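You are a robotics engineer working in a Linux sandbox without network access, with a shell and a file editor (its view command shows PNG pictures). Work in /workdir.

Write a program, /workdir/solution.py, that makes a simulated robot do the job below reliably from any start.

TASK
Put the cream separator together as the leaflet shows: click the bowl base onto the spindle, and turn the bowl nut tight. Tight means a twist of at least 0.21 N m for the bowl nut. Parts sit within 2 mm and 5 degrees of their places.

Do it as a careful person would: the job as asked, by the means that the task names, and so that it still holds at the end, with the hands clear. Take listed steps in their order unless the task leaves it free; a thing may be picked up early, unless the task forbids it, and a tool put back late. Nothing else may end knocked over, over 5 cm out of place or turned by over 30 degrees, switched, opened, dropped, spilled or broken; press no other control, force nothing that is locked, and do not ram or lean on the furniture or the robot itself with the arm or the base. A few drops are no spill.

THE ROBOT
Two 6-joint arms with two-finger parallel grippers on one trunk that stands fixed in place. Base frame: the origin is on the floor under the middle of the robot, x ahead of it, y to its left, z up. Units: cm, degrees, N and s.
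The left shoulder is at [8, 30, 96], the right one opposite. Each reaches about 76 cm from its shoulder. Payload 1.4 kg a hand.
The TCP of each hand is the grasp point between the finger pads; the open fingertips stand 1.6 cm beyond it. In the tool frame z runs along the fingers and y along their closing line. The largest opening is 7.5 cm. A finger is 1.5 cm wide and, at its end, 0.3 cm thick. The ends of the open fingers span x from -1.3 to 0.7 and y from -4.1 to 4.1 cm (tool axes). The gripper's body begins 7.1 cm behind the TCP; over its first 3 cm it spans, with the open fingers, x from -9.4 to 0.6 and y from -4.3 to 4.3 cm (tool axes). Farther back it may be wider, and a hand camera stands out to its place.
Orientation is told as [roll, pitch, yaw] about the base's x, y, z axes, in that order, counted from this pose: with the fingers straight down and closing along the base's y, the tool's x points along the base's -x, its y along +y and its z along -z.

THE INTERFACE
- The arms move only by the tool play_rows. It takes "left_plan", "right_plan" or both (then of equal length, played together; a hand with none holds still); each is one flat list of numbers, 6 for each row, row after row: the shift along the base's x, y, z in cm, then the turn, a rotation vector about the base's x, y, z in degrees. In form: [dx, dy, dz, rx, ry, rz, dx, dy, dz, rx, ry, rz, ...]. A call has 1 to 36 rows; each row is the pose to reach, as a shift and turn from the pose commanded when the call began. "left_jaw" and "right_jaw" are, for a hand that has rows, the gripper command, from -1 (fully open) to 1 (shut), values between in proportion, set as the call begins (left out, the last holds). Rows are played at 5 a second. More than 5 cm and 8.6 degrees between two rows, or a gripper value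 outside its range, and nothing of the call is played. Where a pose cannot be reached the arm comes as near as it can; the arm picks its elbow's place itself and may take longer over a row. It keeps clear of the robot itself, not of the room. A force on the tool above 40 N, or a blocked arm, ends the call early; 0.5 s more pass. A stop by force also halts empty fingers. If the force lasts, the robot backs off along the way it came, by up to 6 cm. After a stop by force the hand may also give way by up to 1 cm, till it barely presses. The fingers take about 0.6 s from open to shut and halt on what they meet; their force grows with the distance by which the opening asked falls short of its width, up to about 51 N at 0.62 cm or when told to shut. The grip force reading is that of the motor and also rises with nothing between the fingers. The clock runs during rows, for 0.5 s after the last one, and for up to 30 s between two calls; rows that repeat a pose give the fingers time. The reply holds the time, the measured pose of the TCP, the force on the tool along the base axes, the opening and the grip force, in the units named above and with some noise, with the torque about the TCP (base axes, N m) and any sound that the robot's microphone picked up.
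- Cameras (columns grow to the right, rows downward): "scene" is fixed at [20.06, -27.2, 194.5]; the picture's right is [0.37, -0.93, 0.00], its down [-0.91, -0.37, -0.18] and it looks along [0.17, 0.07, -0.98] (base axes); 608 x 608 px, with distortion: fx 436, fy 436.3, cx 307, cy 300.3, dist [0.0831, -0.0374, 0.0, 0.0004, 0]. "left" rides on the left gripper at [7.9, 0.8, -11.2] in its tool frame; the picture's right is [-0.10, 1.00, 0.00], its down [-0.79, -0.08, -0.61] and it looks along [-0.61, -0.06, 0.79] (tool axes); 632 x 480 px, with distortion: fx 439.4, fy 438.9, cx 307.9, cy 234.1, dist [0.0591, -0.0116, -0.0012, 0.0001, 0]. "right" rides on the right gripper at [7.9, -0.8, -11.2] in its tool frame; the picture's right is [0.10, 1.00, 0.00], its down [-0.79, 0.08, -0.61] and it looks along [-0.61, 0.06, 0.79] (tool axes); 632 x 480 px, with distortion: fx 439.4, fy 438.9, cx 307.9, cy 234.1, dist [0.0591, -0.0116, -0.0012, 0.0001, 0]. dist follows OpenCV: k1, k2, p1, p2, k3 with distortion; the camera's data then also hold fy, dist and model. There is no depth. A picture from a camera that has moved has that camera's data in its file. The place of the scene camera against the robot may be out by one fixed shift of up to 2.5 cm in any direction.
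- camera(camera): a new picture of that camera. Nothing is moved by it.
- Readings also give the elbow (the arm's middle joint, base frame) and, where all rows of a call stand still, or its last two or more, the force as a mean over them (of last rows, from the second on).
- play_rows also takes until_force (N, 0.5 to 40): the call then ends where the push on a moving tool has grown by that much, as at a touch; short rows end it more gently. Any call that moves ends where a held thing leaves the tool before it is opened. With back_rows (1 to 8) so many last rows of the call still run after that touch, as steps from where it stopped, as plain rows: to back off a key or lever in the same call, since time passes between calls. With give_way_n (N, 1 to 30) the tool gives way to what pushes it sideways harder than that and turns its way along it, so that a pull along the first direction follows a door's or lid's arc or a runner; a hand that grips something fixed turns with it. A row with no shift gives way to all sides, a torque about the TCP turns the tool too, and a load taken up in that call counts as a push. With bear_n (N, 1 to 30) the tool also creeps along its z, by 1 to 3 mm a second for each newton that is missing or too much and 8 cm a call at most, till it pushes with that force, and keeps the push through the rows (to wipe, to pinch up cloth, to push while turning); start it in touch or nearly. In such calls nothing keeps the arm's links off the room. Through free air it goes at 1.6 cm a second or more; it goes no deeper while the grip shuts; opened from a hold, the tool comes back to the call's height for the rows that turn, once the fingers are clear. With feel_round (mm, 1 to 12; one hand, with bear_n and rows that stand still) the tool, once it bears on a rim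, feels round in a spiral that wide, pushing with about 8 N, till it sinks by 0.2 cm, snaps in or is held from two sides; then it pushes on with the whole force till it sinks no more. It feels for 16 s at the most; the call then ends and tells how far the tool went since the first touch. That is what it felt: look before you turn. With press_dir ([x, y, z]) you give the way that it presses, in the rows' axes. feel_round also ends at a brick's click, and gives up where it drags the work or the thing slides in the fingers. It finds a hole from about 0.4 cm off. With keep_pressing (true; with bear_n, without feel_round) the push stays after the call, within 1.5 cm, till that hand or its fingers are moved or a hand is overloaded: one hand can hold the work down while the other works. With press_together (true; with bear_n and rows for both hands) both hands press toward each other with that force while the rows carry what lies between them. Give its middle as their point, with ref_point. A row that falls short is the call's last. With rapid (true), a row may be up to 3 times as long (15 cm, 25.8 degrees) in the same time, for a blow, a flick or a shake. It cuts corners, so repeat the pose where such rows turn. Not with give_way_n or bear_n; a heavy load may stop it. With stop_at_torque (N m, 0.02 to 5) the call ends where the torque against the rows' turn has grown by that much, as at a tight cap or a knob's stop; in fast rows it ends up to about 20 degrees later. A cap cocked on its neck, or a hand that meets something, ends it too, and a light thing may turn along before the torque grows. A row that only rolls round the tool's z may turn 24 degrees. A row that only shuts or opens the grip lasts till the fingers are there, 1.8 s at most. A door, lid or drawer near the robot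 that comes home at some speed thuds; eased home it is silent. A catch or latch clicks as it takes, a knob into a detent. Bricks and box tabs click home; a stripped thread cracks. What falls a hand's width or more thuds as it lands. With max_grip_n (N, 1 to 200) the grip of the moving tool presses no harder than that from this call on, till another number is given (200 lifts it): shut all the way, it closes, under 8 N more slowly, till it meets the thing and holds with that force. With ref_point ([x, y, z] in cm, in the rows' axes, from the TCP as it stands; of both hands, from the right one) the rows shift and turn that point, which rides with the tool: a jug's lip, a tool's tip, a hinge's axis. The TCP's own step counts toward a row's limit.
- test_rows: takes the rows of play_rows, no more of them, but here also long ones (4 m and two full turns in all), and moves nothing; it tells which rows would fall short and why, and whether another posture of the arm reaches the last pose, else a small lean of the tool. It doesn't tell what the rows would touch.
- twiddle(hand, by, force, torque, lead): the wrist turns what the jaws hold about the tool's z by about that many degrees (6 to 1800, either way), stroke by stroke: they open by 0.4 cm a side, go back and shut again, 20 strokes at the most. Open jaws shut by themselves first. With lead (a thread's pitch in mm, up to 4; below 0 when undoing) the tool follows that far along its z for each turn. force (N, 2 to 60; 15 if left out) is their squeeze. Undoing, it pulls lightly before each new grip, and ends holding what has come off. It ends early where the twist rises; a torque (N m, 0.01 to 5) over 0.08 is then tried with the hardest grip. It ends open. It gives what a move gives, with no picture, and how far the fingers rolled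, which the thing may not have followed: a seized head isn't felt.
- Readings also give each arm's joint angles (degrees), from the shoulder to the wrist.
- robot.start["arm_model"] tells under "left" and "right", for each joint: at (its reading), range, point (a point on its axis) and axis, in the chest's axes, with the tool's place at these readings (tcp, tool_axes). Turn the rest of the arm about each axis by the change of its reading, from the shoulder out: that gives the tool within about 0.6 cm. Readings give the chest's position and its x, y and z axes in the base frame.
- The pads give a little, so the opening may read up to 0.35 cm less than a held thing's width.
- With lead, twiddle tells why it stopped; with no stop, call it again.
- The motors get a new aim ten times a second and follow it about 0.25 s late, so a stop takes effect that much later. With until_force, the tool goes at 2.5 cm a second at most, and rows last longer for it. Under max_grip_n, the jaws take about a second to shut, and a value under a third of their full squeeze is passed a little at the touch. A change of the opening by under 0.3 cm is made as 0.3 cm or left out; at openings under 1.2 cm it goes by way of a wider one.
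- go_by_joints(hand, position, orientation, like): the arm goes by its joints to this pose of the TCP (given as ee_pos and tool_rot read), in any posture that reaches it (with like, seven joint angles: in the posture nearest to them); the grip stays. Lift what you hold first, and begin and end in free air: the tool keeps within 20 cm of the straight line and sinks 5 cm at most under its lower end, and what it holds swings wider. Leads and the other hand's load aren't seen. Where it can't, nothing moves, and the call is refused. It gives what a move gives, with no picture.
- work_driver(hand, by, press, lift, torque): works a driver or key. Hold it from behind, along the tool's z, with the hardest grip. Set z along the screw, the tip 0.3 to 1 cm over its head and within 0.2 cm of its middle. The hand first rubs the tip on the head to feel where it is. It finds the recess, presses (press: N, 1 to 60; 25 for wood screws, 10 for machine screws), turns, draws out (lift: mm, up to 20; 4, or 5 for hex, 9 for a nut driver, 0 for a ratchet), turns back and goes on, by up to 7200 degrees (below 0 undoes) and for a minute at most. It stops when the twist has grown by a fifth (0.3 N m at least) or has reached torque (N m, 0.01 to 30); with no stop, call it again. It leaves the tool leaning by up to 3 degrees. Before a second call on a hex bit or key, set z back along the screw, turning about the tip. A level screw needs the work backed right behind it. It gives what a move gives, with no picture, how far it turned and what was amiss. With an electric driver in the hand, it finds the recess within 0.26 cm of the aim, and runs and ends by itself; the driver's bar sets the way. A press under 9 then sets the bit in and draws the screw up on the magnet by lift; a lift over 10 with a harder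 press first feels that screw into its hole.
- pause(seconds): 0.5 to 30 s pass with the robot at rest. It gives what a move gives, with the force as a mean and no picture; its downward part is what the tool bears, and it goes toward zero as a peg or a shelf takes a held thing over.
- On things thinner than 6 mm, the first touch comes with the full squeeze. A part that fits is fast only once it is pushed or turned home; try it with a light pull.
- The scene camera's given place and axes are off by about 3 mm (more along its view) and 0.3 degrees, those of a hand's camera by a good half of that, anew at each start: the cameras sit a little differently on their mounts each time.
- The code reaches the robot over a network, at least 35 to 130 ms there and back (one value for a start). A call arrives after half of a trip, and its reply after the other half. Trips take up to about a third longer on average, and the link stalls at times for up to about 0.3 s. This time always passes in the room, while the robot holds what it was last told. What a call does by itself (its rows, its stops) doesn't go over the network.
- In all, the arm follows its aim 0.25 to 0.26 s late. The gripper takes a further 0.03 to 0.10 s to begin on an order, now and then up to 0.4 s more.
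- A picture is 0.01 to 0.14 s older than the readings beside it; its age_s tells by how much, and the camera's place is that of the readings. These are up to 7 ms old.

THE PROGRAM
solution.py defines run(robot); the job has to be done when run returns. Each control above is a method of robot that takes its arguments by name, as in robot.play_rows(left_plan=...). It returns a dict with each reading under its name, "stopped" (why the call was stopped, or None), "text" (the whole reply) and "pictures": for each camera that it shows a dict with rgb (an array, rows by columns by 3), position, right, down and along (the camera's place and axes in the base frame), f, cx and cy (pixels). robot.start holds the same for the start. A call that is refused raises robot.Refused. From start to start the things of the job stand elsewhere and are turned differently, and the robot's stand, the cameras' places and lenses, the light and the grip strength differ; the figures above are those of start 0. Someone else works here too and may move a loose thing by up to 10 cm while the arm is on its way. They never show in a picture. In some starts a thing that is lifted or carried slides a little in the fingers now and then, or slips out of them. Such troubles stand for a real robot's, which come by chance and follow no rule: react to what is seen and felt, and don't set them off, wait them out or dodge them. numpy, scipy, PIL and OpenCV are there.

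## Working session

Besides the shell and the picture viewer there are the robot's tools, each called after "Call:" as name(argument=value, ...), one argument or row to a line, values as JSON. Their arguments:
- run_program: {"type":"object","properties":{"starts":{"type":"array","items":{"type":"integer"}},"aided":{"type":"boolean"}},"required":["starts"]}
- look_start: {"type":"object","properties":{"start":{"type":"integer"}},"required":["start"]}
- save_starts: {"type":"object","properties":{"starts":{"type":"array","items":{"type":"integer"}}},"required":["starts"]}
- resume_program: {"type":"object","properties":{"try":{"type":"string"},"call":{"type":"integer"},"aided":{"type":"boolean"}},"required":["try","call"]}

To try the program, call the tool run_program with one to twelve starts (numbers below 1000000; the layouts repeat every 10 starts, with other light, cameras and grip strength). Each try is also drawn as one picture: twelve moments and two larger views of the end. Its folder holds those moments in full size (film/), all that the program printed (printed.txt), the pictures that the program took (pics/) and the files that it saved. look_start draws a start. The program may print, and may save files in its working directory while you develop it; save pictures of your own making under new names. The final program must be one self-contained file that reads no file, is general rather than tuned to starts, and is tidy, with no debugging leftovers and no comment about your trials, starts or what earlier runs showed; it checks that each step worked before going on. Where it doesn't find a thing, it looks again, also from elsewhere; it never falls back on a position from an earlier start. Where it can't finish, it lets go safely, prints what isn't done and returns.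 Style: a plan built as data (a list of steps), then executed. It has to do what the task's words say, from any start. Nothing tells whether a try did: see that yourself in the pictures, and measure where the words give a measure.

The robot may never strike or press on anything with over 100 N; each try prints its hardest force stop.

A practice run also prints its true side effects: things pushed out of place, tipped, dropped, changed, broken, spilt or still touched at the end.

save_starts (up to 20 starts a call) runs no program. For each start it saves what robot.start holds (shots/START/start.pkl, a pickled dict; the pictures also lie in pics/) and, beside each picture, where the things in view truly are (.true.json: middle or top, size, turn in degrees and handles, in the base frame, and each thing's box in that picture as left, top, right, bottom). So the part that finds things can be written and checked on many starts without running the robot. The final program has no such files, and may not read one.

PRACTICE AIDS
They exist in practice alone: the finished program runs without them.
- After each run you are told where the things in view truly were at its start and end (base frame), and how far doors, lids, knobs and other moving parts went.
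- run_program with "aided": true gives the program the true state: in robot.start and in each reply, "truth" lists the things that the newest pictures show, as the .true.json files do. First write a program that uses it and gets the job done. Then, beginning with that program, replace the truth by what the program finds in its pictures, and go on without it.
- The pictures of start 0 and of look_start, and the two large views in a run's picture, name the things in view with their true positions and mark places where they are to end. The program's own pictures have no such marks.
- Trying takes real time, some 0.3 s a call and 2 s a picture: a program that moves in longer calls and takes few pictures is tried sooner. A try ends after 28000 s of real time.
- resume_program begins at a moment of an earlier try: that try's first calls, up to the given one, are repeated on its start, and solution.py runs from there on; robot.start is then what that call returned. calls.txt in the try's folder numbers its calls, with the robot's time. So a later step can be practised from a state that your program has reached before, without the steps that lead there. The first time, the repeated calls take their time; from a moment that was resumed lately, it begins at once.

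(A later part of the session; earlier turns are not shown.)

```bash
cd /workdir; cat src/d_arm.py
```

```text
# ---------------------------------------------------------------- the arms

class Belief:
    """One Gaussian over everything uncertain: the arms' flaws, the scene camera's and the things' places."""

    def __init__(self):
        self.mean, self.cov = np.zeros(0), np.zeros((0, 0))

    def add(self, mean, cov):
        cells = np.arange(len(mean)) + len(self.mean)
        self.mean, self.cov = np.append(self.mean, mean), np.pad(self.cov, (0, len(mean)))
        self.cov[np.ix_(cells, cells)] = cov
        return cells

    def blur(self, cells, spread, keep=1.0):
        self.mean[cells] *= keep
        self.cov[cells] *= keep
        self.cov[:, cells] *= keep
        self.cov[cells, cells] += np.square(spread)

    def set(self, cells, mean, spread, like=None):
        """Gives cells a new value that is as sure as other cells are, less a spread of its own."""
        self.cov[cells] = 0 if like is None else self.cov[like]
        self.cov[:, cells] = 0 if like is None else self.cov[:, like]
        self.mean[cells] = mean
        self.blur(cells, spread)


class Chain:
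    """An arm's geometry.

    Its flaws are a shift and turn at each joint and at the tool, a drift of the tool, and how far the
    joints sag under the arm's weight.
    """
    WEIGHTS = ((1, 1.2), (2, 1.0), (3, 0.5), (5, 0.8))

    def __init__(self, start, side):
        model = start["arm_model"][side]
        chest = frame(squared_up(start["chest axes"]), start["chest position"])
        real = [i for i, axis in enumerate(model["axis"]) if any(axis)]
        self.home, self.limits = np.array(model["at"])[real], np.array(model["range"], float)[real]
        self.limits[2, 0] = max(self.limits[2, 0], 15)
        axes = np.array(model["axis"])[real] @ chest[:3, :3].T
        self.axes = axes / length(axes)[:, None]
        self.pivots = carry(chest, np.vstack([np.array(model["point"])[real], model["tcp"]]))
        self.tool = frame(chest[:3, :3] @ squared_up(model["tool_axes"]), self.pivots[6])

    def doubt(self):
        """The covariance of the flaws before anything is seen."""
        cov = np.diag(np.square([.5, .5, .6, .7, .7, .7] + [.1, .1, .1, .25, .25, .25] * 5
                                + [.15, .15, .15, 1, 1, 1] + list(DRIFT) + [0, .12, .2, .5, .5, 0]))
        for i, axis in enumerate(self.axes):
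            cov[6 * i + 3:6 * i + 6, 6 * i + 3:6 * i + 6] += np.outer(axis, axis) * 1.7 ** 2
        return cov

    def links(self, joints, flaws=None):
        """How the pieces before each joint, and the tool, are moved from where they are in the model."""
        def about(turn, pivot, shift=0):
            return frame(turn, pivot - turn @ pivot + shift)

        if flaws is not None:
            joints = joints + flaws[48:] * self.loads(joints)
            bends = flaws[:42].reshape(7, 6)
        turns = spin(self.axes * (joints - self.home)[..., None])
        motion, motions = np.broadcast_to(np.eye(4), joints.shape[:-1] + (4, 4)), []
        for i, pivot in enumerate(self.pivots):
            if flaws is not None:
                motion = motion @ about(spin(bends[i, 3:]), pivot, bends[i, :3])
            motions.append(motion)
            if i < 6:
                motion = motion @ about(turns[..., i, :, :], pivot)
        return np.stack(motions, -3)

    def hinges(self, links):
        pivots = (links[..., :3, :3] @ self.pivots[..., None])[..., 0] + links[..., :3, 3]
        return pivots, (links[..., :6, :3, :3] @ self.axes[..., None])[..., 0]

    def loads(self, joints):
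        """The torque of the arm's weight about each joint, N m."""
        pivots, axes = self.hinges(self.links(joints))
        total = 0
        for i, mass in self.WEIGHTS:
            levers = pivots[..., i:i + 2, :].mean(-2, keepdims=True) - pivots[..., :6, :]
            total = total + (np.cross(levers, -0.098 * mass * UP) * axes).sum(-1) * (np.arange(6) <= i)
        return total

    def pose(self, joints, flaws=None):
        pose = self.links(joints, flaws)[..., 6, :, :] @ self.tool
        return pose if flaws is None else nudged(pose, flaws[42:48])

    def rates(self, joints):
        """The tool's shift and turn for a degree of each joint, one joint to a row."""
        pivots, axes = self.hinges(self.links(joints))
        return np.concatenate([np.radians(np.cross(axes, pivots[..., 6:, :] - pivots[..., :6, :])), axes], -1)

    def flaw_rates(self, joints, flaws):
        """How each flaw shifts and turns the tool about the base's origin, one flaw to a row."""
        links = self.links(joints, flaws)
        pivots, axes = self.hinges(links)
        rows = []
        for turn, pivot in zip([*links[:, :3, :3], np.eye(3)], [*pivots, pivots[6]]):
            rows += [np.c_[turn.T, np.zeros((3, 3))], np.c_[np.radians(np.cross(pivot, turn.T)), turn.T]]
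        rows.append(np.c_[np.radians(np.cross(pivots[:6], axes)), axes] * self.loads(joints)[:, None])
        return np.vstack(rows)

    def solve(self, poses, seed, flaws=None):
        """The joints for tool poses, and how far short they fall."""
        joints = np.broadcast_to(seed, poses.shape[:-2] + (6,)).astype(float)
        weight = np.array([1, 1, 1, .35, .35, .35])
        for _ in range(25):
            miss = step_between(self.pose(joints, flaws), poses) * weight
            if length(miss).max() < 1e-3:
                break
            rates = self.rates(joints) * weight
            normal = rates @ np.swapaxes(rates, -1, -2) + 1e-4 * np.eye(6)
            step = np.linalg.solve(normal, rates @ miss[..., None])[..., 0]
            held = (joints <= self.limits[:, 0]) & (step < 0) | (joints >= self.limits[:, 1]) & (step > 0)
            step = np.linalg.solve(normal + 1e3 * held[..., None] * np.eye(6), rates @ miss[..., None])[..., 0]
            step /= np.maximum(np.abs(step).max(-1, keepdims=True) / 25, 1)
            joints = np.clip(joints + step, *self.limits.T)
        return joints, length(miss)


DRIFT = np.array([.05, .05, .05, .1, .1, .1])
LAG = np.array([.46, .81, .31, .39, .40, .33])      # degrees by which friction keeps each joint behind
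PLAY = np.array([.6, 0, 0, 0, 0, 0])                # the share of that lag which a joint's reading hides
STIFFNESS = np.array([80, 80, 80, 10, 10, 10])      # N m for a radian
SIDEWAYS = [0, 4, 5]                                # the joints that rest while the tool goes up or down
FULL_OPENING = 7.5
# A finger in the tool frame, with y counted from its pad: its outline as the hand's camera sees it ...
FINGER_LINES = [[(.71, 2.37, -5), (.70, .74, -1.1), (.70, .26, 1.6), (.69, 0, 1.59)],
                [(-.44, 0, 1.6), (-1.73, 0, .12), (-3.66, 0, -2.8)]]
# ... and its sections: z, least x and thickness. Its greatest x is the same all along.
FINGER_SECTIONS = np.array([(1.6, -.5, .28), (0, -2, .55), (-1.1, -3.1, .75), (-2.8, -4.8, 1.45), (-4.6, -9, 2.2),
                            (-6.2, -9, 2.6)])
FINGER_BACK = 0.7


def finger_points(opening, heights, across):
    """Points round both fingers' sections at heights along the tool's z: finger, height, point, xyz."""
    back, thickness = (np.interp(heights, FINGER_SECTIONS[::-1, 0], FINGER_SECTIONS[::-1, i]) for i in (1, 2))
    corners = [np.stack(np.broadcast_arrays(x, opening / 2 + y, heights), -1)
               for x in np.linspace(FINGER_BACK, back, across) for y in (0, thickness)]
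    return np.stack(corners, 1) * np.array([[1, 1, 1], [1, -1, 1]])[:, None, None]


def spheres_at(points, radii):
    return np.concatenate([points, np.broadcast_to(radii, points.shape[:-1])[..., None]], -1)


class Stopped(Trouble):
    """A move that the robot ended early."""


class Arm:
    """One arm with its camera. Poses are true ones, as far as the belief knows the arm's flaws."""

    def __init__(self, robot, side, belief):
        self.robot, self.side, self.belief = robot, side, belief
        self.chain = Chain(robot.start, side)
        self.cells = belief.add(np.zeros(54), self.chain.doubt())
        self.joints = self.chain.home
        self.aim = self.chain.solve(self.told(robot.start), self.joints)[0]
        self.wish, self.looked = self.aim, self.aim
        self.read(robot.start)
        self.mount = np.linalg.inv(self.told(robot.start)) @ Picture(robot.start["pictures"][side]).pose
        self.fingers, self.finger_fits = np.eye(4), []
        self.ways, self.bias = np.zeros((2, 6))
        self.load, self.hold = None, None

    @property
    def flaws(self):
        return self.belief.mean[self.cells]

    def told(self, reading):
        axes = Rotation.from_euler("xyz", reading[self.side + "_tool_rot"], degrees=True).as_matrix()
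        return frame(axes @ FINGERS_DOWN, reading[self.side + "_ee_pos"])

    def read(self, reading):
        joints = self.chain.solve(self.told(reading), self.joints)[0]
        self.joints = joints - PLAY * np.clip(self.aim - joints, -0.35, 0.35)
        self.opening, self.reading = reading[self.side + "_gripper_width"], reading

    def pose(self, joints=None):
        return self.chain.pose(self.joints if joints is None else joints, self.flaws) @ self.fingers

    def azimuth(self, place):
        return bearing(place - self.chain.pivots[0])

    def distance(self, place):
        return length((place - self.chain.pivots[0])[..., :2])

    def solve(self, poses):
        seed = np.tile([0., 30, 80, 30, 90, 0], poses.shape[:-2] + (1,))
        away = poses[..., :3, 3] - self.chain.pivots[0]
        seed[..., 0] = np.degrees(np.arctan2(away[..., 1], away[..., 0])) * self.chain.axes[0, 2]
        return self.chain.solve(poses @ np.linalg.inv(self.fingers), seed, self.flaws)

    def reaches(self, poses):
        """The joints for poses, and which of these lie well within the arm's range."""
        joints, short = self.solve(poses)
        room = np.minimum(joints - self.chain.limits[:, 0], self.chain.limits[:, 1] - joints).min(-1)
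        return joints, (short < 0.02) & (room > 6)

    # The camera

    def camera_pose(self):
        return self.chain.pose(self.joints, self.flaws) @ self.mount

    def camera_rates(self):
        return self.chain.flaw_rates(self.joints, self.flaws)

    def snap(self):
        """A new picture, with the gripper marked in it."""
        picture = Picture(self.robot.camera(camera=self.side)["pictures"][self.side])
        keep = math.exp(-length(self.joints - self.looked) / 25)
        self.belief.blur(self.cells[42:48], DRIFT * math.sqrt(1.3 - keep ** 2), keep)
        self.belief.blur(self.cells[5:6], 0.08)
        self.looked = self.joints
        picture.pose = self.mount
        if self.load is None and len(self.finger_fits) < 6:
            self.find_fingers(picture)
        for finger in carry(self.fingers, finger_points(self.opening, FINGER_SECTIONS[:, 0], 2)):
            for pair in zip(finger, finger[1:]):
                picture.cover(np.vstack(pair), 3)
        rail = np.array([[FINGER_BACK, y, z] for y in (-7, 7) for z in (-6.0, -9.5)])
        picture.cover(carry(self.fingers, rail), 4)
        picture.pose = self.camera_pose()
        return picture

    def find_fingers(self, picture):
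        """Measures where the fingers truly are before the camera."""
        rows = []
        for line, side in itertools.product(FINGER_LINES, (1, -1)):
            ends = (np.array(line) + [0, self.opening / 2, 0]) * [1, side, 1]
            for start, end in zip(ends, ends[1:]):
                count = max(3, int(length(end - start) / 0.12))
                places = start + np.outer((np.arange(count) + 0.5) / count, end - start)
                rows.append(np.stack(np.broadcast_arrays(places, end - start), 1))
        outline, firmness = np.concatenate(rows), np.diag(1 / np.square([.2, .2, .2, .05, .05, .05]))
        pose = self.fingers
        for reach in (12, 9, 6, 4, 3, 2, 2):
            info, draw, share = picture.pull(placed(outline, pose), reach, pose[:3, 3])
            pose = nudged(pose, np.linalg.solve(info + firmness, draw - firmness @ step_between(np.eye(4), pose)))
        if share > 0.55:
            self.finger_fits.append(step_between(np.eye(4), pose))
            self.fingers = nudged(np.eye(4), np.median(self.finger_fits, 0))

    def finger_spheres(self, joints, opening):
        """Spheres (x, y, z, radius) that hold the fingers, for each set of joint angles."""
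        points = finger_points(opening, np.r_[1.6:-1.5:-.5, -2:-6.3:-.7], 8).reshape(-1, 3)
        return spheres_at(carry(self.pose(joints), points), 0.02 * (1.6 - points[:, 2]))

    def body_spheres(self, joints):
        """Spheres that hold the palm, the camera on its rod, the wrist and the forearm."""
        palm = [(x, y, -7.2, 1.0) for x in np.arange(-8.6, 0.1, 1.2) for y in np.arange(-4.8, 4.9, 1.2)]
        wrist = [(-4.4, 0, z, 5.5) for z in (-12.5, -16, -20, -24)]
        rod = [(*(self.mount[:3, 3] * [share, share, 1]), 1.2) for share in (0, .2, .4, .6, .8)]
        hand = np.vstack([palm, wrist, rod, [*self.mount[:3, 3], 2.4]])
        pivots = self.chain.hinges(self.chain.links(joints, self.flaws))[0]
        forearm = np.linspace(pivots[..., 2, :], pivots[..., 3, :], 7, axis=-2)
        return np.concatenate([spheres_at(carry(self.pose(joints), hand[:, :3]), hand[:, 3]), spheres_at(forearm, 5.0)], -2)

    def spheres(self, joints):
        """Spheres that hold the arm and its load."""
        parts = [self.finger_spheres(joints, self.opening), self.body_spheres(joints)]
        if self.load:
            parts.append(spheres_at(carry(self.pose(joints) @ self.hold, self.load.shape.hull()), 0.0))
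        return np.concatenate(parts, -2)

    # Moves

    def play(self, path, strains=0, **options):
        """Plays rows of joint angles, each sent ahead by the lag that friction will cause."""
        aims = []
        for joints in path:
            self.ways = np.clip(self.ways + (joints - self.wish) / 0.15, -1, 1)
            self.wish = joints
            aims.append(joints + LAG * self.ways + self.bias)
        aims = np.array(aims) + strains
        for first in range(0, len(aims), 36):
            self.send(aims[first:first + 36], **options)

    def send(self, aims, **options):
        rows = step_between(self.chain.pose(self.aim), self.chain.pose(aims))
        reading = self.robot.play_rows(**{self.side + "_plan": rows.ravel().tolist()}, **options)
        short = "out of reach" in reading["text"]
        why = reading["stopped"] or short and "a pose was out of reach"
        self.aim = self.chain.solve(self.told(reading), self.joints)[0] if why else aims[-1]
        self.read(reading)
        if why:
            self.wish, self.ways = self.aim, np.zeros(6)
            log("   SHORT" if short else "   ", [line for line in self.reading["text"].splitlines() if "reach" in line])  # DEV
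            if short:
                self.read(self.robot.go_by_joints(
                    hand=self.side, position=reading[self.side + "_ee_pos"],
                    orientation=reading[self.side + "_tool_rot"], like=reading[self.side + "_joint angles"]))
            raise Stopped(why)

    def ramp(self, stations, pace=3.0):
        """Rows through joint stations, no more than the pace in centimetres apart."""
        rows = []
        for start, end in zip(stations, stations[1:]):
            way = np.abs(end - start) @ length(self.chain.rates((start + end) / 2)[:, :3])
            turn = np.abs(end - start).sum()
            poses = self.chain.pose(np.linspace(start, end, 2 + int(max(way / 8, turn / 15))))
            steps = step_between(poses[:-1], poses[1:])
            longest = max(length(steps[:, :3]).max(), length(steps[:, 3:]).max() / 2)
            rows += list(np.linspace(start, end, 1 + max(1, math.ceil(longest * len(steps) / pace)))[1:])
        return np.array(rows)

    def run_up(self, pose):
        """The joints from which the tool comes down to a pose with every joint well under way."""
        goal, above = self.solve(raised(pose, np.array([0, 2.5])))[0]
        lead = above - goal
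        lead[SIDEWAYS] = -1
        return goal + np.sign(lead) * np.maximum(np.abs(lead), 1.4)

    def station(self, pose, below):
        """The joints for a pose, with the resting ones set for a height below it, as they will not follow."""
        goal, lower = self.solve(raised(pose, np.array([0, -below])))[0]
        goal[SIDEWAYS] = lower[SIDEWAYS]
        return goal

    def miss(self, goal, point):
        """How far a point of the tool is from where the joints of the goal would put it; height counts less."""
        return length((carry(self.pose(), point) - carry(self.pose(goal), point)) * [1, 1, 0.25])

    def settle(self, pose, below, point, within_cm):
        """Comes to a pose from above, again and again, till a point of the tool is truly over its place."""
        goal, start = self.station(pose, below), self.run_up(pose)
        for attempt in range(8):
            self.play(np.vstack([self.ramp([self.wish, start], 1.5), np.linspace(start, goal, 6), goal]))
            error = np.clip(goal - self.joints, -1, 1)
            log("   settle", carry(self.pose(), point) - carry(self.pose(goal), point), "err", error, "bias", self.bias)  # DEV
            if self.miss(goal, point) < within_cm * (1 + 0.12 * attempt):
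                break
            self.bias += error * max(0.8 - 0.2 * attempt, 0.35)

    def slide(self, *goals, pace=0.5):
        """Goes straight up or down through poses, with the resting joints slack."""
        poses = [self.pose(self.wish)]
        for goal in goals:
            way = step_between(poses[-1], goal)
            count = max(2, math.ceil(length(way[:3]) / pace))
            poses += list(nudged(poses[-1], np.outer(np.minimum(np.arange(1, count + 2) / count, 1), way)))
        path = self.solve(np.array(poses[1:]))[0]
        path[:, SIDEWAYS] = self.wish[SIDEWAYS]
        self.ways[SIDEWAYS] = 0
        self.play(path)

    def offset(self, pose, point):
        """How far a point of the tool is from where the pose would have it: outward, to the left and up."""
        return (carry(self.pose(), point) - carry(pose, point)) @ spin(UP * self.azimuth(pose[:3, 3]))

    def trim(self, pose, point, within_cm, height_cm):
        """Bobs straight up and down again till a point of the tool is neither too far out nor too high or low."""
        for attempt in range(6):
            out, _, up = self.offset(pose, point)
            log("   trim", self.offset(pose, point), "err", self.wish - self.joints)  # DEV
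            if max(abs(out) / within_cm, abs(up) / height_cm) < 1 + 0.15 * attempt:
                break
            error = np.clip(self.wish - self.joints, -1, 1)
            error[SIDEWAYS] = 0
            self.bias += 0.4 * error
            self.slide(raised(pose, 1.5), pose, pace=0.4)

    def jaws(self, opening, force=200, rows=4):
        """Sets the fingers to an opening, pressing no harder than the force."""
        command = float(np.clip(1 - 2 * opening / FULL_OPENING, -1, 1))
        self.send(np.tile(self.aim, (rows, 1)), max_grip_n=force, **{self.side + "_jaw": command})

    def strain(self, joints, push, twist=0):
        """How far beyond its place each joint must be aimed for the tool to push down and twist clockwise."""
        rates = self.chain.rates(joints)
        return -np.degrees((np.degrees(rates[..., 2]) / 100 * push + rates[..., 5] * twist) / STIFFNESS)

    def press(self, force):
        """Pushes straight down on what the tool touches, up to a force, and eases off again."""
        peak = self.aim + self.strain(self.wish, force)
        self.send(np.vstack([self.ramp([self.aim, peak], 1.8), peak, self.ramp([peak, self.aim], 3.6), self.aim]))

    def sweep(self, poses, push=0, **options):
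        """Goes through poses that lie close together, pushing down on the way."""
        path = self.solve(poses)[0]
        path = np.vstack([self.ramp([self.wish, path[0]], 1.5), path, path[-1], path[-1]])
        pushes = np.full((len(path), 1), float(push))
        pushes[[0, -1]] *= [[0.5], [0]]
        self.play(path, self.strain(path, pushes), **options)
```

```bash
cd /workdir; cat src/e_world.py
```

```text
# ---------------------------------------------------------------- what is known of the table

class Thing:
    """A part or a stand: where the belief has it, and whether it stands there."""

    def __init__(self, belief, kind):
        self.belief, self.kind, self.shape = belief, kind, SHAPES[kind]
        self.cells = belief.add(np.zeros(4), np.zeros((4, 4)))
        self.standing, self.fitted, self.stand, self.start = False, False, None, None

    @property
    def place(self):
        return self.belief.mean[self.cells[:3]]

    @property
    def yaw(self):
        return self.belief.mean[self.cells[3]]

    @property
    def pose(self):
        return upright(self.place, self.yaw)

    def put(self, place, yaw, spread, like=None):
        self.belief.set(self.cells, np.append(place, yaw), spread, like and like.cells)
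        self.standing = True
        if self.start is None:
            self.start = np.array(place)


class SceneCamera:
    def __init__(self, robot, belief):
        self.robot, self.belief = robot, belief
        self.given = Picture(robot.start["pictures"]["scene"]).pose
        self.cells = belief.add(np.zeros(6), np.diag(np.square([1.3, 1.3, 1.3, .25, .25, .25])))

    def camera_pose(self):
        return nudged(self.given, self.belief.mean[self.cells])

    def camera_rates(self):
        turns = np.radians(np.cross(self.camera_pose()[:3, 3], np.eye(3)))
        return np.block([[np.eye(3), np.zeros((3, 3))], [turns, np.eye(3)]])

    def snap(self):
        picture = Picture(self.robot.camera(camera="scene")["pictures"]["scene"])
        picture.pose = self.camera_pose()
        return picture


class World:
    """The things on the table, and the cameras that tell where they are."""

    def __init__(self, robot):
        self.belief = Belief()
        self.arms = [Arm(robot, side, self.belief) for side in HANDS]
        self.scene = SceneCamera(robot, self.belief)
        self.things = []

    def add(self, kind):
        self.things.append(Thing(self.belief, kind))
        return self.things[-1]

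    def standing(self, kind=None):
        return [thing for thing in self.things if thing.standing and kind in (None, thing.kind)]

    def bodies(self, *but):
        """The shapes and poses of everything that stands or is held."""
        held = [(arm.load.shape, arm.pose() @ arm.hold) for arm in self.arms if arm.load and arm.load not in but]
        return held + [(thing.shape, thing.pose) for thing in self.standing() if thing not in but]

    def rates(self, camera, camera_rates, thing, pivot):
        """How each cell of the belief shifts and turns a thing, about a pivot, before a camera."""
        rates = np.zeros((6, len(self.belief.mean)))
        rates[[0, 1, 2, 5], thing.cells] = 1
        shifts, turns = camera_rates[:, :3], camera_rates[:, 3:]
        rates[:, camera.cells] = -np.c_[shifts + np.radians(np.cross(turns, pivot)), turns].T
        return rates

    def outlines(self, picture, things):
        outlines = {}
        for thing in things:
            middle = within(picture.pose, thing.place + UP * thing.shape.height / 2)
            if middle[2] > 3 and (np.abs(middle[:2]) < 0.8 * middle[2] + thing.shape.span).all():
                outlines[thing] = picture.outline(thing.shape, thing.pose, self.bodies(thing))
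        return {thing: outline for thing, outline in outlines.items() if len(outline) > 20}

    def line_up(self, picture, camera, things):
        """Moves the belief to where the things roughly show, by the largest group of matches that agree."""
        belief, camera_rates, sightings = self.belief, camera.camera_rates(), []
        for thing in things:
            middle = thing.place + UP * thing.shape.height / 2
            slopes = (picture.project(middle + 0.01 * np.eye(3)) - picture.project(middle)).T * 100
            rates = slopes @ self.rates(camera, camera_rates, thing, middle)[:3]
            doubt = math.sqrt(np.trace(rates @ belief.cov @ rates.T))
            if doubt > 2.5 and thing.shape.radius:
                shifts, scores = picture.match([(thing.shape, thing.pose)], min(2.5 * doubt + 4, 110), self.bodies(thing))
                if scores.max() > SURE:
                    sightings.append((scores.max(), rates, shifts[scores.argmax()], 1.5 * picture.shrink_at(middle)))
        sightings.sort(key=lambda sighting: -sighting[0])
        groups = [(0, 0)]
        for seed in range(min(len(sightings), 5)):
            change, cov, worth = np.zeros(len(belief.mean)), belief.cov, 0
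            for score, rates, shift, noise in [sightings[seed], *sightings[:seed], *sightings[seed + 1:]]:
                firmness = np.linalg.inv(rates @ cov @ rates.T + noise ** 2 * np.eye(2))
                miss = shift - rates @ change
                if miss @ firmness @ miss < 14:
                    gain = cov @ rates.T @ firmness
                    change, cov, worth = change + gain @ miss, cov - gain @ rates @ cov, worth + score
            groups.append((worth, change))
        belief.mean = belief.mean + max(groups, key=lambda group: group[0])[1]

    def study(self, picture, camera, trust=1.0, rough=True):
        """Updates the belief by a picture. Returns, for each thing in view, the share of its outline on edges."""
        belief, prior = self.belief, self.belief.mean.copy()
        outlines = self.outlines(picture, self.standing())
        if rough:
            self.line_up(picture, camera, sorted(outlines, key=lambda thing: -len(outlines[thing]))[:10])
        for reach in (6, 4, 3, 2, 2):
            picture.pose, camera_rates = camera.camera_pose(), camera.camera_rates()
            if reach in (6, 3):
                outlines = self.outlines(picture, self.standing())
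            info, draw, shares = np.zeros(belief.cov.shape), np.zeros(len(prior)), {}
            for thing, outline in outlines.items():
                own_info, own_draw, shares[thing] = picture.pull(placed(outline, thing.pose), reach, thing.place)
                if reach > 2 or shares[thing] > 0.3:
                    rates = self.rates(camera, camera_rates, thing, thing.place)
                    info, draw = info + trust * rates.T @ own_info @ rates, draw + trust * rates.T @ own_draw
            cov = np.linalg.solve(np.eye(len(prior)) + belief.cov @ info, belief.cov)
            belief.mean = prior + cov @ (draw + info @ (belief.mean - prior))
        if shares and np.average(list(shares.values()), weights=[len(o) for o in outlines.values()]) > 0.36:
            belief.cov = (cov + cov.T) / 2
        else:
            log("  picture not matched", dev_shares(shares))  # DEV
            belief.mean, shares = prior, {}
        picture.pose = camera.camera_pose()
        return shares

    def look(self, arm):
        """Takes and studies a hand's picture."""
        for thing in self.standing():
            self.belief.blur(thing.cells, [.004, .004, .002, .02])
        picture = arm.snap()
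        before = arm.pose()  # DEV
        shares = self.study(picture, arm)
        for thing in [thing for thing, share in shares.items() if share < 0.55 and not thing.fitted]:
            shares[thing] = self.follow(picture, thing, shares[thing])
        dev_picture(self, picture); log("  look", arm.side, "jump", step_between(before, arm.pose()), dev_shares(shares))  # DEV
        return picture, shares

    def jog(self, stand):
        """Allows for a stand having been pushed a little, along with those on its board and what waits on them."""
        group = [thing for thing in self.standing() if (thing.stand or thing).kind == stand.kind]
        middle = np.mean([thing.place for thing in group], 0)
        ways = np.zeros((len(self.belief.mean), 3))
        for thing in group:
            x, y, _ = np.radians(thing.place - middle)
            ways[thing.cells] = np.array([[1, 0, -y], [0, 1, x], [0, 0, 0], [0, 0, 1]]) * [.15, .15, .8]
        self.belief.cov += ways @ ways.T

    def follow(self, picture, thing, share):
        """Looks for a loose thing close to where it was, in case it has been nudged."""
        others = self.bodies(thing)
        if thing.kind not in GRIPS or len(picture.outline(thing.shape, thing.pose, others)) < 80:
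            return share
        pose, better = picture.measure(thing.shape, thing.pose, others, thing.place,
                                       np.diag(np.square([.4, .4, .01, .05, .05, 5])))
        if better < max(0.6, share + 0.15):
            return share
        step = step_between(thing.pose, pose)
        log("  nudged", thing.kind, step, share, better)  # DEV
        for moved in [other for other in self.standing() if thing in (other, other.stand) or other is thing.stand]:
            self.belief.mean[moved.cells] += [*step[:2], 0, step[5] * (moved is thing)]
            self.belief.blur(moved.cells, [.15, .15, .01, 1.5])
        return better

    def enter(self, picture, thing, place, spread=3.0):
        """Takes a part, and the stand that it waits on, into the belief where a picture shows it."""
        shape = thing.shape
        thing.put(place, facing(picture, shape, place) if shape.blocks else 0, [spread, spread, .03, 4])
        kind, height = STANDS.get(thing.kind, (None, 0))
        if kind and place[2] > TABLE + height / 2:
            thing.stand = thing.stand or self.add(kind)
            foot = place - UP * height
            yaw = 0 if SHAPES[kind].radius else facing(picture, SHAPES[kind], foot)
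            thing.stand.put(foot, yaw, [.06, .06, .03, 4], thing)
        else:
            thing.stand = None
```

```bash
cd /workdir; cat src/f_plan.py
```

```text
# ---------------------------------------------------------------- grips, sites and routes

@dataclass
class Grip:
    """How a part is held."""
    width: float            # of what lies between the pads
    low: float              # the fingers' lowest corner above the part's foot
    depth: float            # where along the fingers the part touches them
    aside: float = 0        # from the part's axis to the wall that is pinched
    gap: float = 0.9        # beside each finger on the way in
    slack: float = 0.45     # beside each finger when it lets go
    force: float = 200
    pitch: float = 40       # the tool's lean that suits best

    def opening(self, room):
        return min(self.width + 2 * room, FULL_OPENING)

    def tool(self, place, yaw, pitch, side):
        """The tool's pose on a part whose foot is at the place."""
        axes = pitched(place, yaw, pitch)[:3, :3]
        shift = axes @ [-0.1, side * self.aside, -self.depth]
        shift[2] = self.low - axes[2] @ [FINGER_BACK, 0, 1.6]
        return frame(axes, place + shift)


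GRIPS = {
    "bowl base": Grip(1.6, 4.5, 0, pitch=30),
    "bowl seal": Grip(.39, -.15, 1.2, aside=2.945, gap=.65, slack=.3, force=15, pitch=55),
    "milk distributor": Grip(2.36, 2.6, .3),
    "cone disc": Grip(4.96, -.75, .6, force=15),
    "top disc": Grip(3.08, 1.45, .8),
    "bowl hood": Grip(6.26, 2.2, .3),
    "bowl nut": Grip(3.18, .42, 1, slack=.7),
    "bowl guard": Grip(.36, 3.9, .7, aside=4.86, gap=.7, slack=.55),
    "skim spout": Grip(.28, 1.05, .9, aside=5.33, gap=.6, slack=.55),
    "cream spout": Grip(.28, 1.05, .9, aside=5.33, gap=.6, slack=.55),
    "float chamber": Grip(6.3, 2.3, .5),
    "milk float": Grip(1.4, 1.1, 1, gap=.7, slack=.3, force=25, pitch=35),
    "milk tank": Grip(.42, 4.0, .2, aside=6.69, gap=.8, slack=.6),
    "tank stopper": Grip(2.22, 6.0, .7, pitch=50),
}
SEAL_PUSH = Grip(5.6, .5, .9, gap=0)
PITCHES = (25, 30, 35, 40, 45, 50, 55, 60)


def headroom(thing):
    """How far the tool rises from its grip on a part to be clear of it."""
    return max(thing.shape.height - GRIPS[thing.kind].low + 1.5, 3.0)


@dataclass
class Site:
    """A place for a part, counted from another thing."""
    anchor: Thing
    height: float               # of the part's foot above the table
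    hover: float                # the height above that from which it is lowered
    mouth: float = 0            # the height above it at which it first has to fit
    drop: float = 0             # the height above it at which the fingers have to let go
    offset: tuple = (0, 0)
    yaw: float = None
    final: bool = False

    @property
    def place(self):
        return np.append(self.anchor.place[:2] + self.offset, TABLE + self.height)


@dataclass
class Leg:
    """One arm's move of a part to a site."""
    arm: Arm
    pitch: float
    side: int
    heading: float              # the tool's yaw less the part's
    site: Site
    yaw: float                  # the part's at the site
    cost: float


def clearance(spheres, bodies):
    """How far each set of spheres keeps from the table and the bodies."""
    points, radii = spheres[..., :3], spheres[..., 3]
    gaps = points[..., 2] - TABLE
    for shape, pose in bodies:
        near = points[..., 2] - radii < pose[2, 3] + shape.height + 3
        near &= np.hypot(points[..., 0] - pose[0, 3], points[..., 1] - pose[1, 3]) - radii < shape.span + 3
        if near.any():
            gaps[near] = np.minimum(gaps[near], shape.clearance(within(pose, points[near])))
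    return (gaps - radii).min(-1)


def holds(world, thing, grip, pose, rise, room):
    """The ways to hold a part at a pose, with a rise above it free: {way: (cost, heading)}.

    A way is an arm, a pitch, a side and, for a part that is not round, the heading.
    """
    place, yaw = pose[:3, 3], bearing(pose[:, 0])
    bodies = [(other.shape, other.pose) for other in world.standing() if other is not thing] + [(thing.shape, pose)]
    pitches, found = [pitch for pitch in PITCHES if abs(pitch - grip.pitch) <= 15], {}
    for arm in world.arms:
        if arm.distance(place) > 76:
            continue
        swing = 65 if thing.shape.blocks else 45
        headings = [h for h in range(-180, 180, 10) if abs(wrap(yaw + h - arm.azimuth(place))) < swing]
        ways = np.array(list(itertools.product(pitches, (1, -1) if grip.aside else (0,), headings)))
        tools = np.array([grip.tool(place, yaw + heading, pitch, side) for pitch, side, heading in ways])
        joints, reached = arm.reaches(np.stack([raised(tools, h) for h in (0, rise / 2, rise + 2.5)], 1))
        ways, tools, joints = (values[reached.all(1)] for values in (ways, tools, joints))
        if not len(ways):
            continue
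        fingers = clearance(arm.finger_spheres(joints[:, 0], grip.opening(room)), bodies)
        body = clearance(arm.body_spheres(joints), bodies).min(1)
        for (pitch, side, heading), tool, angles, finger_gap, body_gap in zip(ways, tools, joints, fingers, body):
            swung = wrap(yaw + heading - arm.azimuth(tool[:3, 3]))
            cost = (((pitch - grip.pitch) / 15) ** 2 + (swung / 30) ** 2 + 4 * max(0, 0.5 - finger_gap)
                    + max(0, 2.5 - body_gap) + (max(0, angles[:, 2].max() - 135) / 12) ** 2)
            way = (arm, pitch, side, heading if thing.shape.blocks else None)
            if finger_gap > 0.03 and body_gap > 0.4 and cost < found.get(way, (math.inf,))[0]:
                found[way] = (cost, heading)
    return found


def best_leg(starts, ends, site, yaw):
    """The cheapest leg between the holds at two places, or None."""
    legs = [Leg(*way[:3], starts[way][1], site, yaw + ends[way][1] - starts[way][1], starts[way][0] + ends[way][0])
            for way in starts if way in ends]
    return min(legs, key=lambda leg: leg.cost, default=None)


def resting_sites(world, thing, seat):
    """Where a part can wait between two legs: empty stands of its kind, or the roomiest spots of the table."""
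    if thing.kind in STANDS:
        kind, height = STANDS[thing.kind]
        taken = [other.stand for other in world.standing()]
        top = SHAPES[kind].height - height
        empty = [stand for stand in world.standing(kind) if stand not in taken]
        empty.sort(key=lambda stand: max(arm.distance(stand.place) for arm in world.arms))
        return [Site(stand, height, top + 0.9, top) for stand in empty[:3]]
    others = [(other.shape, other.pose) for other in world.standing() if other is not thing]
    front = min(other.start[0] for other in world.things)
    spots = np.array([(x, y, TABLE + 30) for x in np.arange(front + 2, front + 25, 2.0) for y in np.arange(-50, 20, 2.0)])
    angles = np.linspace(0, 2 * math.pi, 16, False)
    disc = np.vstack([turned((thing.shape.radius * share, -29.4), angles) for share in (0.5, 1)])
    gaps = np.min([shape.clearance(within(pose, spots[:, None] + disc)).min(1) for shape, pose in others], 0)
    far = np.max([arm.distance(spots) for arm in world.arms], 0)
    merit = np.where(gaps > 1.2, np.minimum(gaps, 5) - 0.5 * np.maximum(far - 56, 0), -math.inf)
    sites = []
    while len(sites) < 3 and merit.max() > -math.inf:
        spot = spots[merit.argmax()]
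        sites.append(Site(seat.anchor, 0, 2.5, offset=spot[:2] - seat.anchor.place[:2]))
        merit[length(spots - spot) < 7] = -math.inf
    return sites


def plan_leg(world, thing, seat):
    """The next leg of a part's way to its seat: straight there, or to a resting site for another grip."""
    grip, rise = GRIPS[thing.kind], headroom(thing)
    starts = holds(world, thing, grip, thing.pose, rise, grip.gap)
    ends = holds(world, thing, grip, upright(seat.place + seat.drop * UP, seat.yaw or 0), max(seat.hover - seat.drop, rise), grip.slack)
    direct = best_leg(starts, ends, seat, seat.yaw or 0)
    choices = [(direct.cost, direct)] if direct else []
    for site in resting_sites(world, thing, seat):
        if choices and min(cost for cost, _ in choices) < 8:
            break
        for yaw in range(-180, 180, 30) if thing.shape.blocks else (0,):
            pose = upright(site.place, yaw)
            tips = spheres_at(carry(raised(pose, 0.6), thing.shape.hull()), 0.0)
            if site.height or clearance(tips, world.bodies(thing)) > 0.55:
                middles = holds(world, thing, grip, pose, max(site.hover, rise), grip.gap)
                first, second = best_leg(starts, middles, site, yaw), best_leg(middles, ends, seat, 0)
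                if first and second:
                    choices.append((first.cost + second.cost + 3, first))
    log("  plan", thing.kind, thing.place, len(starts), len(ends), "direct", direct and round(direct.cost, 1), [round(c, 1) for c, _ in choices])  # DEV
    return min(choices, key=lambda choice: choice[0])[1] if choices else None


def route(world, arm, goal):
    """Joint stations from where the arm is to a goal that keep the arm and its load clear of everything."""
    def via(joints, height, reach=math.inf):
        pose = arm.pose(joints)
        pose[2, 3] = max(pose[2, 3], height)
        out = (pose[:3, 3] - arm.chain.pivots[0]) * [1, 1, 0]
        pose[:3, 3] -= out * max(0, 1 - reach / length(out))
        return arm.chain.solve(pose @ np.linalg.inv(arm.fingers), joints, arm.flaws)[0]

    def candidates():
        yield [start, goal]
        for height in range(84, 117, 4):
            up, over = via(start, height), via(goal, height)
            yield [start, up, over, goal]
            for reach in (42, 32):
                yield [start, up, via(start, height, reach), via(goal, height, reach), over, goal]

    def shortfall(stations):
        path = np.vstack([start, arm.ramp(stations, 2.0)])
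        gaps = clearance(arm.spheres(path), bodies)
        gone = np.append(0, np.cumsum(length(np.diff(arm.pose(path)[:, :3, 3], axis=0))))
        return (np.minimum(np.minimum(gaps[0] + 0.2 * gone, gaps[-1] + 0.2 * (gone[-1] - gone)), 2.5) - gaps).max()

    start, bodies, tried = arm.wish, world.bodies(arm.load), []
    for stations in candidates():
        tried.append((shortfall(stations), stations))
        if tried[-1][0] < 0.15:
            break
    lack, stations = min(tried, key=lambda attempt: attempt[0])
    log("  route", len(tried), lack)  # DEV
    if lack > 1.5:
        raise Trouble("there is no free way for the arm")
    return stations
```

```bash
cd /workdir; cat src/g_job.py; cat devpre.py devrun.py build.py cfg.py
```

```text
# ---------------------------------------------------------------- the job

@dataclass
class Step:
    """One part of the leaflet. Heights are those of its foot above the table."""
    kind: str
    onto: str               # the part that centres it
    seat: float
    mouth: float            # where it first has to fit
    hover: float            # where it is lined up
    finish: str = "rest"
    yaw: float = None       # counted from the crank
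    drop: float = 0         # how far above its seat the fingers have to let it go


DISCS = 7
PLAN = [
    Step("bowl base", "drive unit", 8.24, 9.5, 10.4, "click"),
    Step("bowl seal", "bowl base", 8.98, 10.2, 18.9, "push", drop=1.3),
    Step("milk distributor", "bowl base", 9.92, 17.9, 18.9),
    *[Step("cone disc", "bowl base", 10.37 + .415 * i, 14.2, 18.9) for i in range(DISCS)],
    Step("top disc", "bowl base", 10.37 + .415 * DISCS, 14.2, 18.9),
    Step("bowl hood", "bowl base", 9.37, 11.2, 18.9),
    Step("bowl nut", "bowl base", 16.57, 17.9, 19.4, "screw", drop=1.7),
    Step("bowl guard", "drive unit", 7.8, 8.45, 18.8),
    Step("skim spout", "bowl guard", 12.73, 13.2, 18.8, yaw=120),
    Step("cream spout", "skim spout", 14.69, 16.0, 18.8, yaw=-120),
    Step("float chamber", "cream spout", 16.63, 17.1, 18.8),
    Step("milk float", "float chamber", 18.58, 21.13, 22.0),
    Step("milk tank", "float chamber", 20.54, 21.13, 22.2),
    Step("tank stopper", "milk tank", 21.48, 23.06, 24.0),
]
WORK_AREA = ((20, -85), (86, 47))
PARKED = np.array([-70, 0, 90, 80, 90, 0.])


class Job:
    """Carries out the steps of the plan."""

    def __init__(self, robot):
        self.world = World(robot)
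        self.drive = None

    # Getting about

    def travel(self, arm, goal):
        for other in self.world.arms:
            if other is not arm and goal is not PARKED:
                self.park(other)
        stations = route(self.world, arm, goal)
        legs = [arm.ramp(pair) for pair in zip(stations, stations[1:])]
        arm.play(np.vstack([np.vstack([rows, rows[-1]]) for rows in legs] + [goal]))

    def park(self, arm):
        if np.abs(arm.wish - PARKED).max() > 1:
            self.travel(arm, PARKED)

    # Finding things

    def survey(self):
        """Finds the parts in the scene picture, then looks them over with each hand."""
        world = self.world
        for arm in world.arms:
            self.park(arm)
        picture = world.scene.snap()
        wanted = ["drive unit"] + [step.kind for step in PLAN]
        hits = {kind: search(picture, kind, TABLE + STANDS.get(kind, (None, 0))[1], *WORK_AREA) for kind in set(wanted)}
        for kind, place in share_out(wanted, hits, []):
            world.enter(picture, world.add(kind), place)
        world.study(picture, world.scene, 0.1, rough=False)
        dev_picture(world, picture)  # DEV
        self.drive = world.standing("drive unit")[0]
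        for arm in world.arms[::-1]:
            azimuths = [arm.azimuth(thing.place) for thing in world.standing() if arm.distance(thing.place) < 66]
            for i, azimuth in enumerate(np.linspace(min(azimuths) + 8, max(azimuths) - 8, 5)[::-1]):
                reach, height, pitch = ((36, 97, 0), (46, 95, 22))[i % 2]
                place = arm.chain.pivots[0] * [1, 1, 0] + turned((reach, height), math.radians(azimuth))
                self.travel(arm, arm.solve(pitched(place, azimuth, pitch))[0])
                world.look(arm)
        for thing in world.things: log(thing.kind, thing.place, thing.yaw)  # DEV

    # Handling

    def aim(self, arm, target, below, point, check, within_cm):
        """Brings the tool to the pose that target() gives, looking again till the pictures agree."""
        self.travel(arm, arm.run_up(target()))
        for attempt in range(5):
            arm.settle(target(), below, point(), within_cm if attempt else 0.3)
            check(*self.world.look(arm))
            miss = arm.miss(arm.station(target(), below), point())
            log("  aim", attempt, miss)  # DEV
            if miss < within_cm * (1.3 + 0.3 * attempt):
                return
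        raise Trouble("the hand does not come to rest over its place")

    def see_load(self, arm, picture):
        """Measures how the part lies in the hand."""
        thing, tool = arm.load, arm.pose()
        turn = np.kron(np.eye(2), tool[:3, :3])
        spread = turn @ np.diag(np.square([.25, .06, .25, 1.5, 5, 1.5])) @ turn.T
        pivot = carry(tool, np.array([0.1, 0, GRIPS[thing.kind].depth]))
        pose, share = picture.measure(thing.shape, tool @ arm.hold, self.world.bodies(thing), pivot, spread)
        log("  load", share, "moved", step_between(arm.hold, np.linalg.inv(tool) @ pose), "tilt", tilt_of(pose), "opening", arm.opening)  # DEV
        if share > 0.4:
            arm.hold = np.linalg.inv(tool) @ pose
        return share

    def take(self, thing, leg):
        arm, grip, rise = leg.arm, GRIPS[thing.kind], headroom(thing)

        def grasp():
            return grip.tool(thing.place, thing.yaw + leg.heading, leg.pitch, leg.side)

        def check(picture, shares):
            if shares.get(thing, 0) < 0.4:
                raise Trouble(f"the {thing.kind} is not where it was")

        arm.jaws(grip.opening(grip.gap))
        self.world.belief.blur(thing.cells[:2], 0.15)
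        self.aim(arm, lambda: raised(grasp(), rise), rise, lambda: np.zeros(3), check, 0.08)
        arm.slide(grasp())
        arm.trim(grasp(), np.zeros(3), 0.25, 0.2)
        arm.jaws(0, 6, 9)
        arm.jaws(0, grip.force, 2)
        log("  shut", arm.offset(grasp(), np.zeros(3)), arm.opening, arm.reading[arm.side + "_gripper_force"])  # DEV
        stand = thing.stand
        arm.load, arm.hold, thing.standing, thing.stand = thing, np.linalg.inv(arm.pose()) @ thing.pose, False, None
        arm.hold[1, 3] = -leg.side * grip.aside
        arm.slide(raised(grasp(), rise))
        if stand:
            self.world.jog(stand)
        self.see_load(arm, self.world.look(arm)[0])

    def lower(self, leg):
        arm, site = leg.arm, leg.site

        def seated(height=0.0):
            return upright(site.place + height * UP, leg.yaw) @ np.linalg.inv(arm.hold)

        def foot():
            return arm.hold[:3, 3]

        def check(picture, shares):
            self.see_load(arm, picture)

        brink = site.drop or min(site.mouth + 0.7, site.hover)
        for attempt in range(3):
            self.aim(arm, lambda: seated(site.hover), site.hover - site.mouth, foot, check, 0.07)
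            if site.hover - brink < 1 or arm.load.kind in STANDS and not site.drop:
                break
            arm.slide(seated(brink))
            check(*self.world.look(arm))
            log("  brink", arm.offset(seated(brink), foot()))  # DEV
            if abs(arm.offset(seated(brink), foot())[1]) < 0.08 + 0.03 * attempt or attempt == 2:
                arm.trim(seated(brink), foot(), 0.07, 0.25)
                break
            arm.slide(seated(site.hover))
        if not site.drop:
            arm.slide(seated(-0.3))
            log("  lower", arm.offset(seated(), foot()), arm.reading[arm.side + "_ft_force"])  # DEV
            self.see_load(arm, self.world.look(arm)[0])
        log("  lowered", arm.offset(seated(), foot()), tilt_of(arm.pose() @ arm.hold))  # DEV

    def let_go(self, leg):
        arm, site, thing = leg.arm, leg.site, leg.arm.load
        grip = GRIPS[thing.kind]
        pose = arm.pose() @ arm.hold
        arm.jaws(grip.opening(grip.slack))
        arm.load = None
        thing.put(site.place + UP * site.drop / 2, bearing(pose[:, 0]), [.1, .1, .1 + site.drop / 4, 2], site.anchor)
        thing.fitted = site.final
        if site.anchor.kind == STANDS.get(thing.kind, (None,))[0]:
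            thing.stand = site.anchor
        arm.slide(raised(arm.pose(), headroom(thing)))
        return self.inspect(arm, thing, leg)

    def inspect(self, arm, thing, leg):
        """Measures how a part that was let go sits: its shift and turn from where it belongs."""
        picture, shares = self.world.look(arm)
        pose, share = picture.measure(thing.shape, thing.pose, self.world.bodies(thing), thing.place,
                                      np.diag(np.square([.15, .15, .4, 4, 4, 4])))
        miss = step_between(upright(leg.site.place, leg.yaw if thing.shape.blocks else thing.yaw), pose)
        log("  left", shares.get(thing), thing.place - leg.site.place, share, miss)  # DEV
        return miss

    def rest(self, leg):
        self.let_go(leg)

    def press(self, arm, force):
        try:
            arm.press(force)
        except Stopped:
            pass

    def click(self, leg):
        arm = leg.arm
        for force in (20, 28, 33):
            self.press(arm, force)
            log("  press", force, step_between(upright(leg.site.place, leg.yaw), arm.pose() @ arm.hold), arm.reading[arm.side + "_ft_force"])  # DEV
            if "heard" in arm.reading["text"]:
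                break
        self.let_go(leg)

    def push(self, leg):
        """Lets the seal go on the hub, then pushes it home with a fingertip on either side."""
        seal, site, tips = leg.arm.load, leg.site, np.array([0, 0, 1.6])
        self.let_go(leg)
        ways = holds(self.world, seal, SEAL_PUSH, seal.pose, 2.0, 0)
        (arm, pitch, _, _), (_, heading) = min(ways.items(), key=lambda way: way[1][0])
        yaw = seal.yaw + heading

        def touch(height):
            return SEAL_PUSH.tool(site.place + height * UP, yaw, pitch, 0)

        leg.arm.slide(raised(leg.arm.pose(), 6))
        arm.jaws(SEAL_PUSH.width)
        for force in (22, 29, 33):
            self.aim(arm, lambda: touch(2.0), 1.4, lambda: tips, lambda *seen: None, 0.08)
            arm.slide(touch(0.2))
            self.press(arm, force)
            arm.slide(touch(2.0))
            seal.put(site.place, seal.yaw, [.1, .1, .3, 2], site.anchor)
            if self.inspect(arm, seal, leg)[2] < 0.16:
                break

    def screw(self, leg):
        arm, site, nut = leg.arm, leg.site, leg.arm.load
        grip, azimuth = GRIPS[nut.kind], arm.azimuth(leg.site.place)
        swings = np.arange(-50, 51, 5.0)

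        def tools(swings, heights):
            return np.array([grip.tool(site.place + h * UP, azimuth + s, leg.pitch, 0) for s, h in np.broadcast(swings, heights)])

        joints, reached = arm.reaches(tools(swings, 1.3))
        log("swings", swings[reached], clearance(arm.spheres(joints)[:, :-64], self.world.bodies(nut)))
        swings = swings[reached]
        hold = arm.hold
        now = wrap(bearing(arm.pose()[:, 2]) - azimuth)
        yaw = bearing((arm.pose() @ hold)[:, 0]) - now

        def held(swings, heights):
            return np.array([upright(site.place + h * UP, yaw + s) @ np.linalg.inv(hold) for s, h in np.broadcast(swings, heights)])

        def report(tag):
            picture = self.world.look(arm)[0]
            pose, share = picture.measure(nut.shape, arm.pose() @ hold, self.world.bodies(nut), (arm.pose() @ hold)[:3, 3], np.diag(np.square([.2, .2, .3, 3, 3, 1])))
            log(tag, "swing", wrap(bearing(arm.pose()[:, 2]) - azimuth), "held", (arm.pose() @ hold)[:3, 3] - site.place, "seen", share, pose[:3, 3] - site.place, tilt_of(pose),
                arm.reading[arm.side + "_ft_force"], arm.reading[arm.side + "_torque"], "lag", arm.aim - arm.joints, arm.opening)
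            return pose[2, 3] - site.place[2]

        arm.slide(held(now, 1.0)[0])
        height = report("down")
        arm.sweep(held(np.arange(now, swings[-1], 5), height), 3)
        height = report("back")
        for stroke in range(DEV.get("strokes", 14)):
            dev_state(self, leg=leg, hold=hold, height=height)
            try:
                arm.sweep(held(swings[::-1], height), 3, stop_at_torque=0.2)
            except Stopped:
                report("stop")
                break
            height = report("stroke")
            arm.jaws(grip.opening(grip.slack))
            arm.sweep(held(swings, height))
            arm.jaws(0, 25, 6)
        raise Trouble("not yet")

    def seat_of(self, step):
        yaw = None if step.yaw is None else self.drive.yaw + step.yaw
        return Site(self.world.standing(step.onto)[0], step.seat, step.hover - step.seat, step.mouth - step.seat,
                    step.drop, yaw=yaw, final=True)

    def fit(self, step):
        world = self.world
        seat = self.seat_of(step)
        loose = [thing for thing in world.standing(step.kind) if not thing.fitted]
        thing = min(loose, key=lambda thing: world.arms[0].distance(thing.place))
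        while not thing.fitted:
            leg = plan_leg(world, thing, seat)
            if leg is None:
                raise Trouble(f"no grip takes the {thing.kind} to its place")
            log("LEG", thing.kind, leg.arm.side, leg.pitch, leg.side, "swing", wrap(thing.yaw + leg.heading - leg.arm.azimuth(thing.place)), wrap(leg.yaw + leg.heading - leg.arm.azimuth(leg.site.place)), "to", leg.site.place)  # DEV
            self.take(thing, leg)
            self.lower(leg)
            dev_state(self, leg=leg)  # DEV
            getattr(self, step.finish if leg.site is seat else "rest")(leg)


def run(robot):
    job = Job(robot)
    job.survey()
    for step in PLAN:
        job.fit(step)

# ---------------------------------------------------------------- DEV
import pickle, time, os, traceback
np.set_printoptions(precision=2, suppress=True, linewidth=220)
DEV = {"n": 0, "file": None, "pics": True, "t": 0, "calls": 0, "dir": "."}
def log(*a):
    if DEV["file"] is None:
        DEV["file"] = open(DEV["dir"] + "/log.txt", "w")
    print("%d|p%d" % (DEV["calls"], DEV["n"]), *[round(float(x), 2) if isinstance(x, (float, np.floating)) else x for x in a], file=DEV["file"], flush=True)
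def dev_shares(shares):
    return " ".join("%s%d" % (t.kind.split()[0 if "spout" in t.kind or "top" == t.kind[:3] else -1][:4], s * 100) for t, s in shares.items())
def dev_picture(world, picture, extra=()):
    DEV["n"] += 1
    with open(DEV["dir"] + "/poses.pkl", "ab") as f:
        pickle.dump((DEV["calls"], DEV["n"], picture.pose, picture.free[::2, ::2].tobytes() if 0 else None, [(t.kind, t.pose, t.fitted) for t in world.standing()],
                     [(a.side, a.pose(), a.opening, a.load and a.load.kind, a.hold) for a in world.arms]), f)
    if not DEV["pics"]:
        return
    im = cv2.resize(np.ascontiguousarray(picture.rgb[..., ::-1]), None, fx=2, fy=2, interpolation=cv2.INTER_CUBIC)
    def dots(points, colour):
        for x, y in picture.project(points) * 2 + .5:
            cv2.circle(im, (int(x * 8), int(y * 8)), 6, colour, -1, cv2.LINE_AA, 3)
    for thing, outline in world.outlines(picture, world.standing()).items():
        dots(placed(outline, thing.pose)[:, 0], (0, 255, 0))
    held = [(a.load.shape, a.pose() @ a.hold) for a in world.arms if a.load]
    for shape, pose in held + list(extra):
        dots(placed(picture.outline(shape, pose, []), pose)[:, 0], (255, 0, 255))
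    os.makedirs(DEV["dir"] + "/dev", exist_ok=True)
    cv2.imwrite(DEV["dir"] + "/dev/%03d.jpg" % DEV["n"], im, [cv2.IMWRITE_JPEG_QUALITY, 80])
class DevPickler(pickle.Pickler):
    def persistent_id(self, o):
        if o is DEV.get("robot"): return "robot"
        if isinstance(o, type) and globals().get(o.__name__) is o: return "class:" + o.__name__
        if isinstance(o, Shape): return "shape:" + [k for k, v in SHAPES.items() if v is o][0]
class DevUnpickler(pickle.Unpickler):
    def persistent_load(self, p):
        return DEV.get("robot") if p == "robot" else globals()[p[6:]] if p[:6] == "class:" else SHAPES[p[6:]]
def dev_state(job, **more):
    os.makedirs(DEV["dir"] + "/state", exist_ok=True)
    with open(DEV["dir"] + "/state/%04d.pkl" % DEV["calls"], "wb") as f:
        DevPickler(f, 2).dump(dict(job=job, n=DEV["n"], step=DEV.get("step"), **more))
    log("   state", DEV["calls"])
def dev_load(run, call):
    import glob
    s = DevUnpickler(open(glob.glob("/workdir/runs/%s*/state/%04d.pkl" % (run, call))[0], "rb")).load()
    DEV["calls"], DEV["n"], DEV["step"] = call, s["n"], s["step"]
    for a in s["job"].world.arms: a.__dict__.pop("strain", None)
    return s
class DevRobot:
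    def __init__(self, robot):
        self.r, self.start, self.Refused = robot, robot.start, robot.Refused
        self.tape = open("tape.pkl", "wb")
    def __getattr__(self, name):
        def call(**kw):
            DEV["calls"] += 1
            r = getattr(self.r, name)(**kw)
            DEV["t"] = r.get("time_s", DEV["t"])
            if r.get("stopped"): log("   STOPPED", r["stopped"])
            heard = [l for l in r["text"].splitlines() if any(w in l.lower() for w in ("sound", "heard", "click", "thud", "crack"))]
            if heard: log("   HEARD", heard)
            pickle.dump((DEV["calls"], name, kw, r), self.tape); self.tape.flush()
            return r
        return call
def run(robot):
    resumed = robot.start.get("time_s", 0) > 1
    robot = DEV["robot"] = DevRobot(robot); t = time.time()
    cfg = {}; exec(open("/workdir/cfg.py").read(), globals(), cfg)
    try:
        first = 0
        if resumed:
            s = dev_load(*cfg["RESUME"]); job, first = s["job"], s["step"]
            if "resume" in cfg:
                first = cfg["resume"](robot, job, s)
        else:
            job = Job(robot); job.survey()
        for i, step in list(enumerate(PLAN))[first:cfg.get("LAST", 99)]:
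            DEV["step"] = i; dev_state(job); job.fit(step)
    except Exception:
        log(traceback.format_exc()); print(traceback.format_exc()[-200:])
    print("real", round(time.time() - t), "calls", DEV["calls"], "pics", DEV["n"])
import glob,re,sys
src=''.join(open(f).read() for f in sorted(glob.glob('/workdir/src/*.py'))).rstrip()+'\n'
open('/workdir/main.py','w').write(src+open('/workdir/devpre.py').read())
if 'dev' in sys.argv: open('/workdir/solution.py','w').write(src+open('/workdir/devpre.py').read()+open('/workdir/devrun.py').read())
if 'final' in sys.argv: open('/workdir/solution.py','w').write(''.join(l for l in src.splitlines(True) if not l.rstrip().endswith('# DEV')))
LAST=13
RESUME=("021_start41",270)
```

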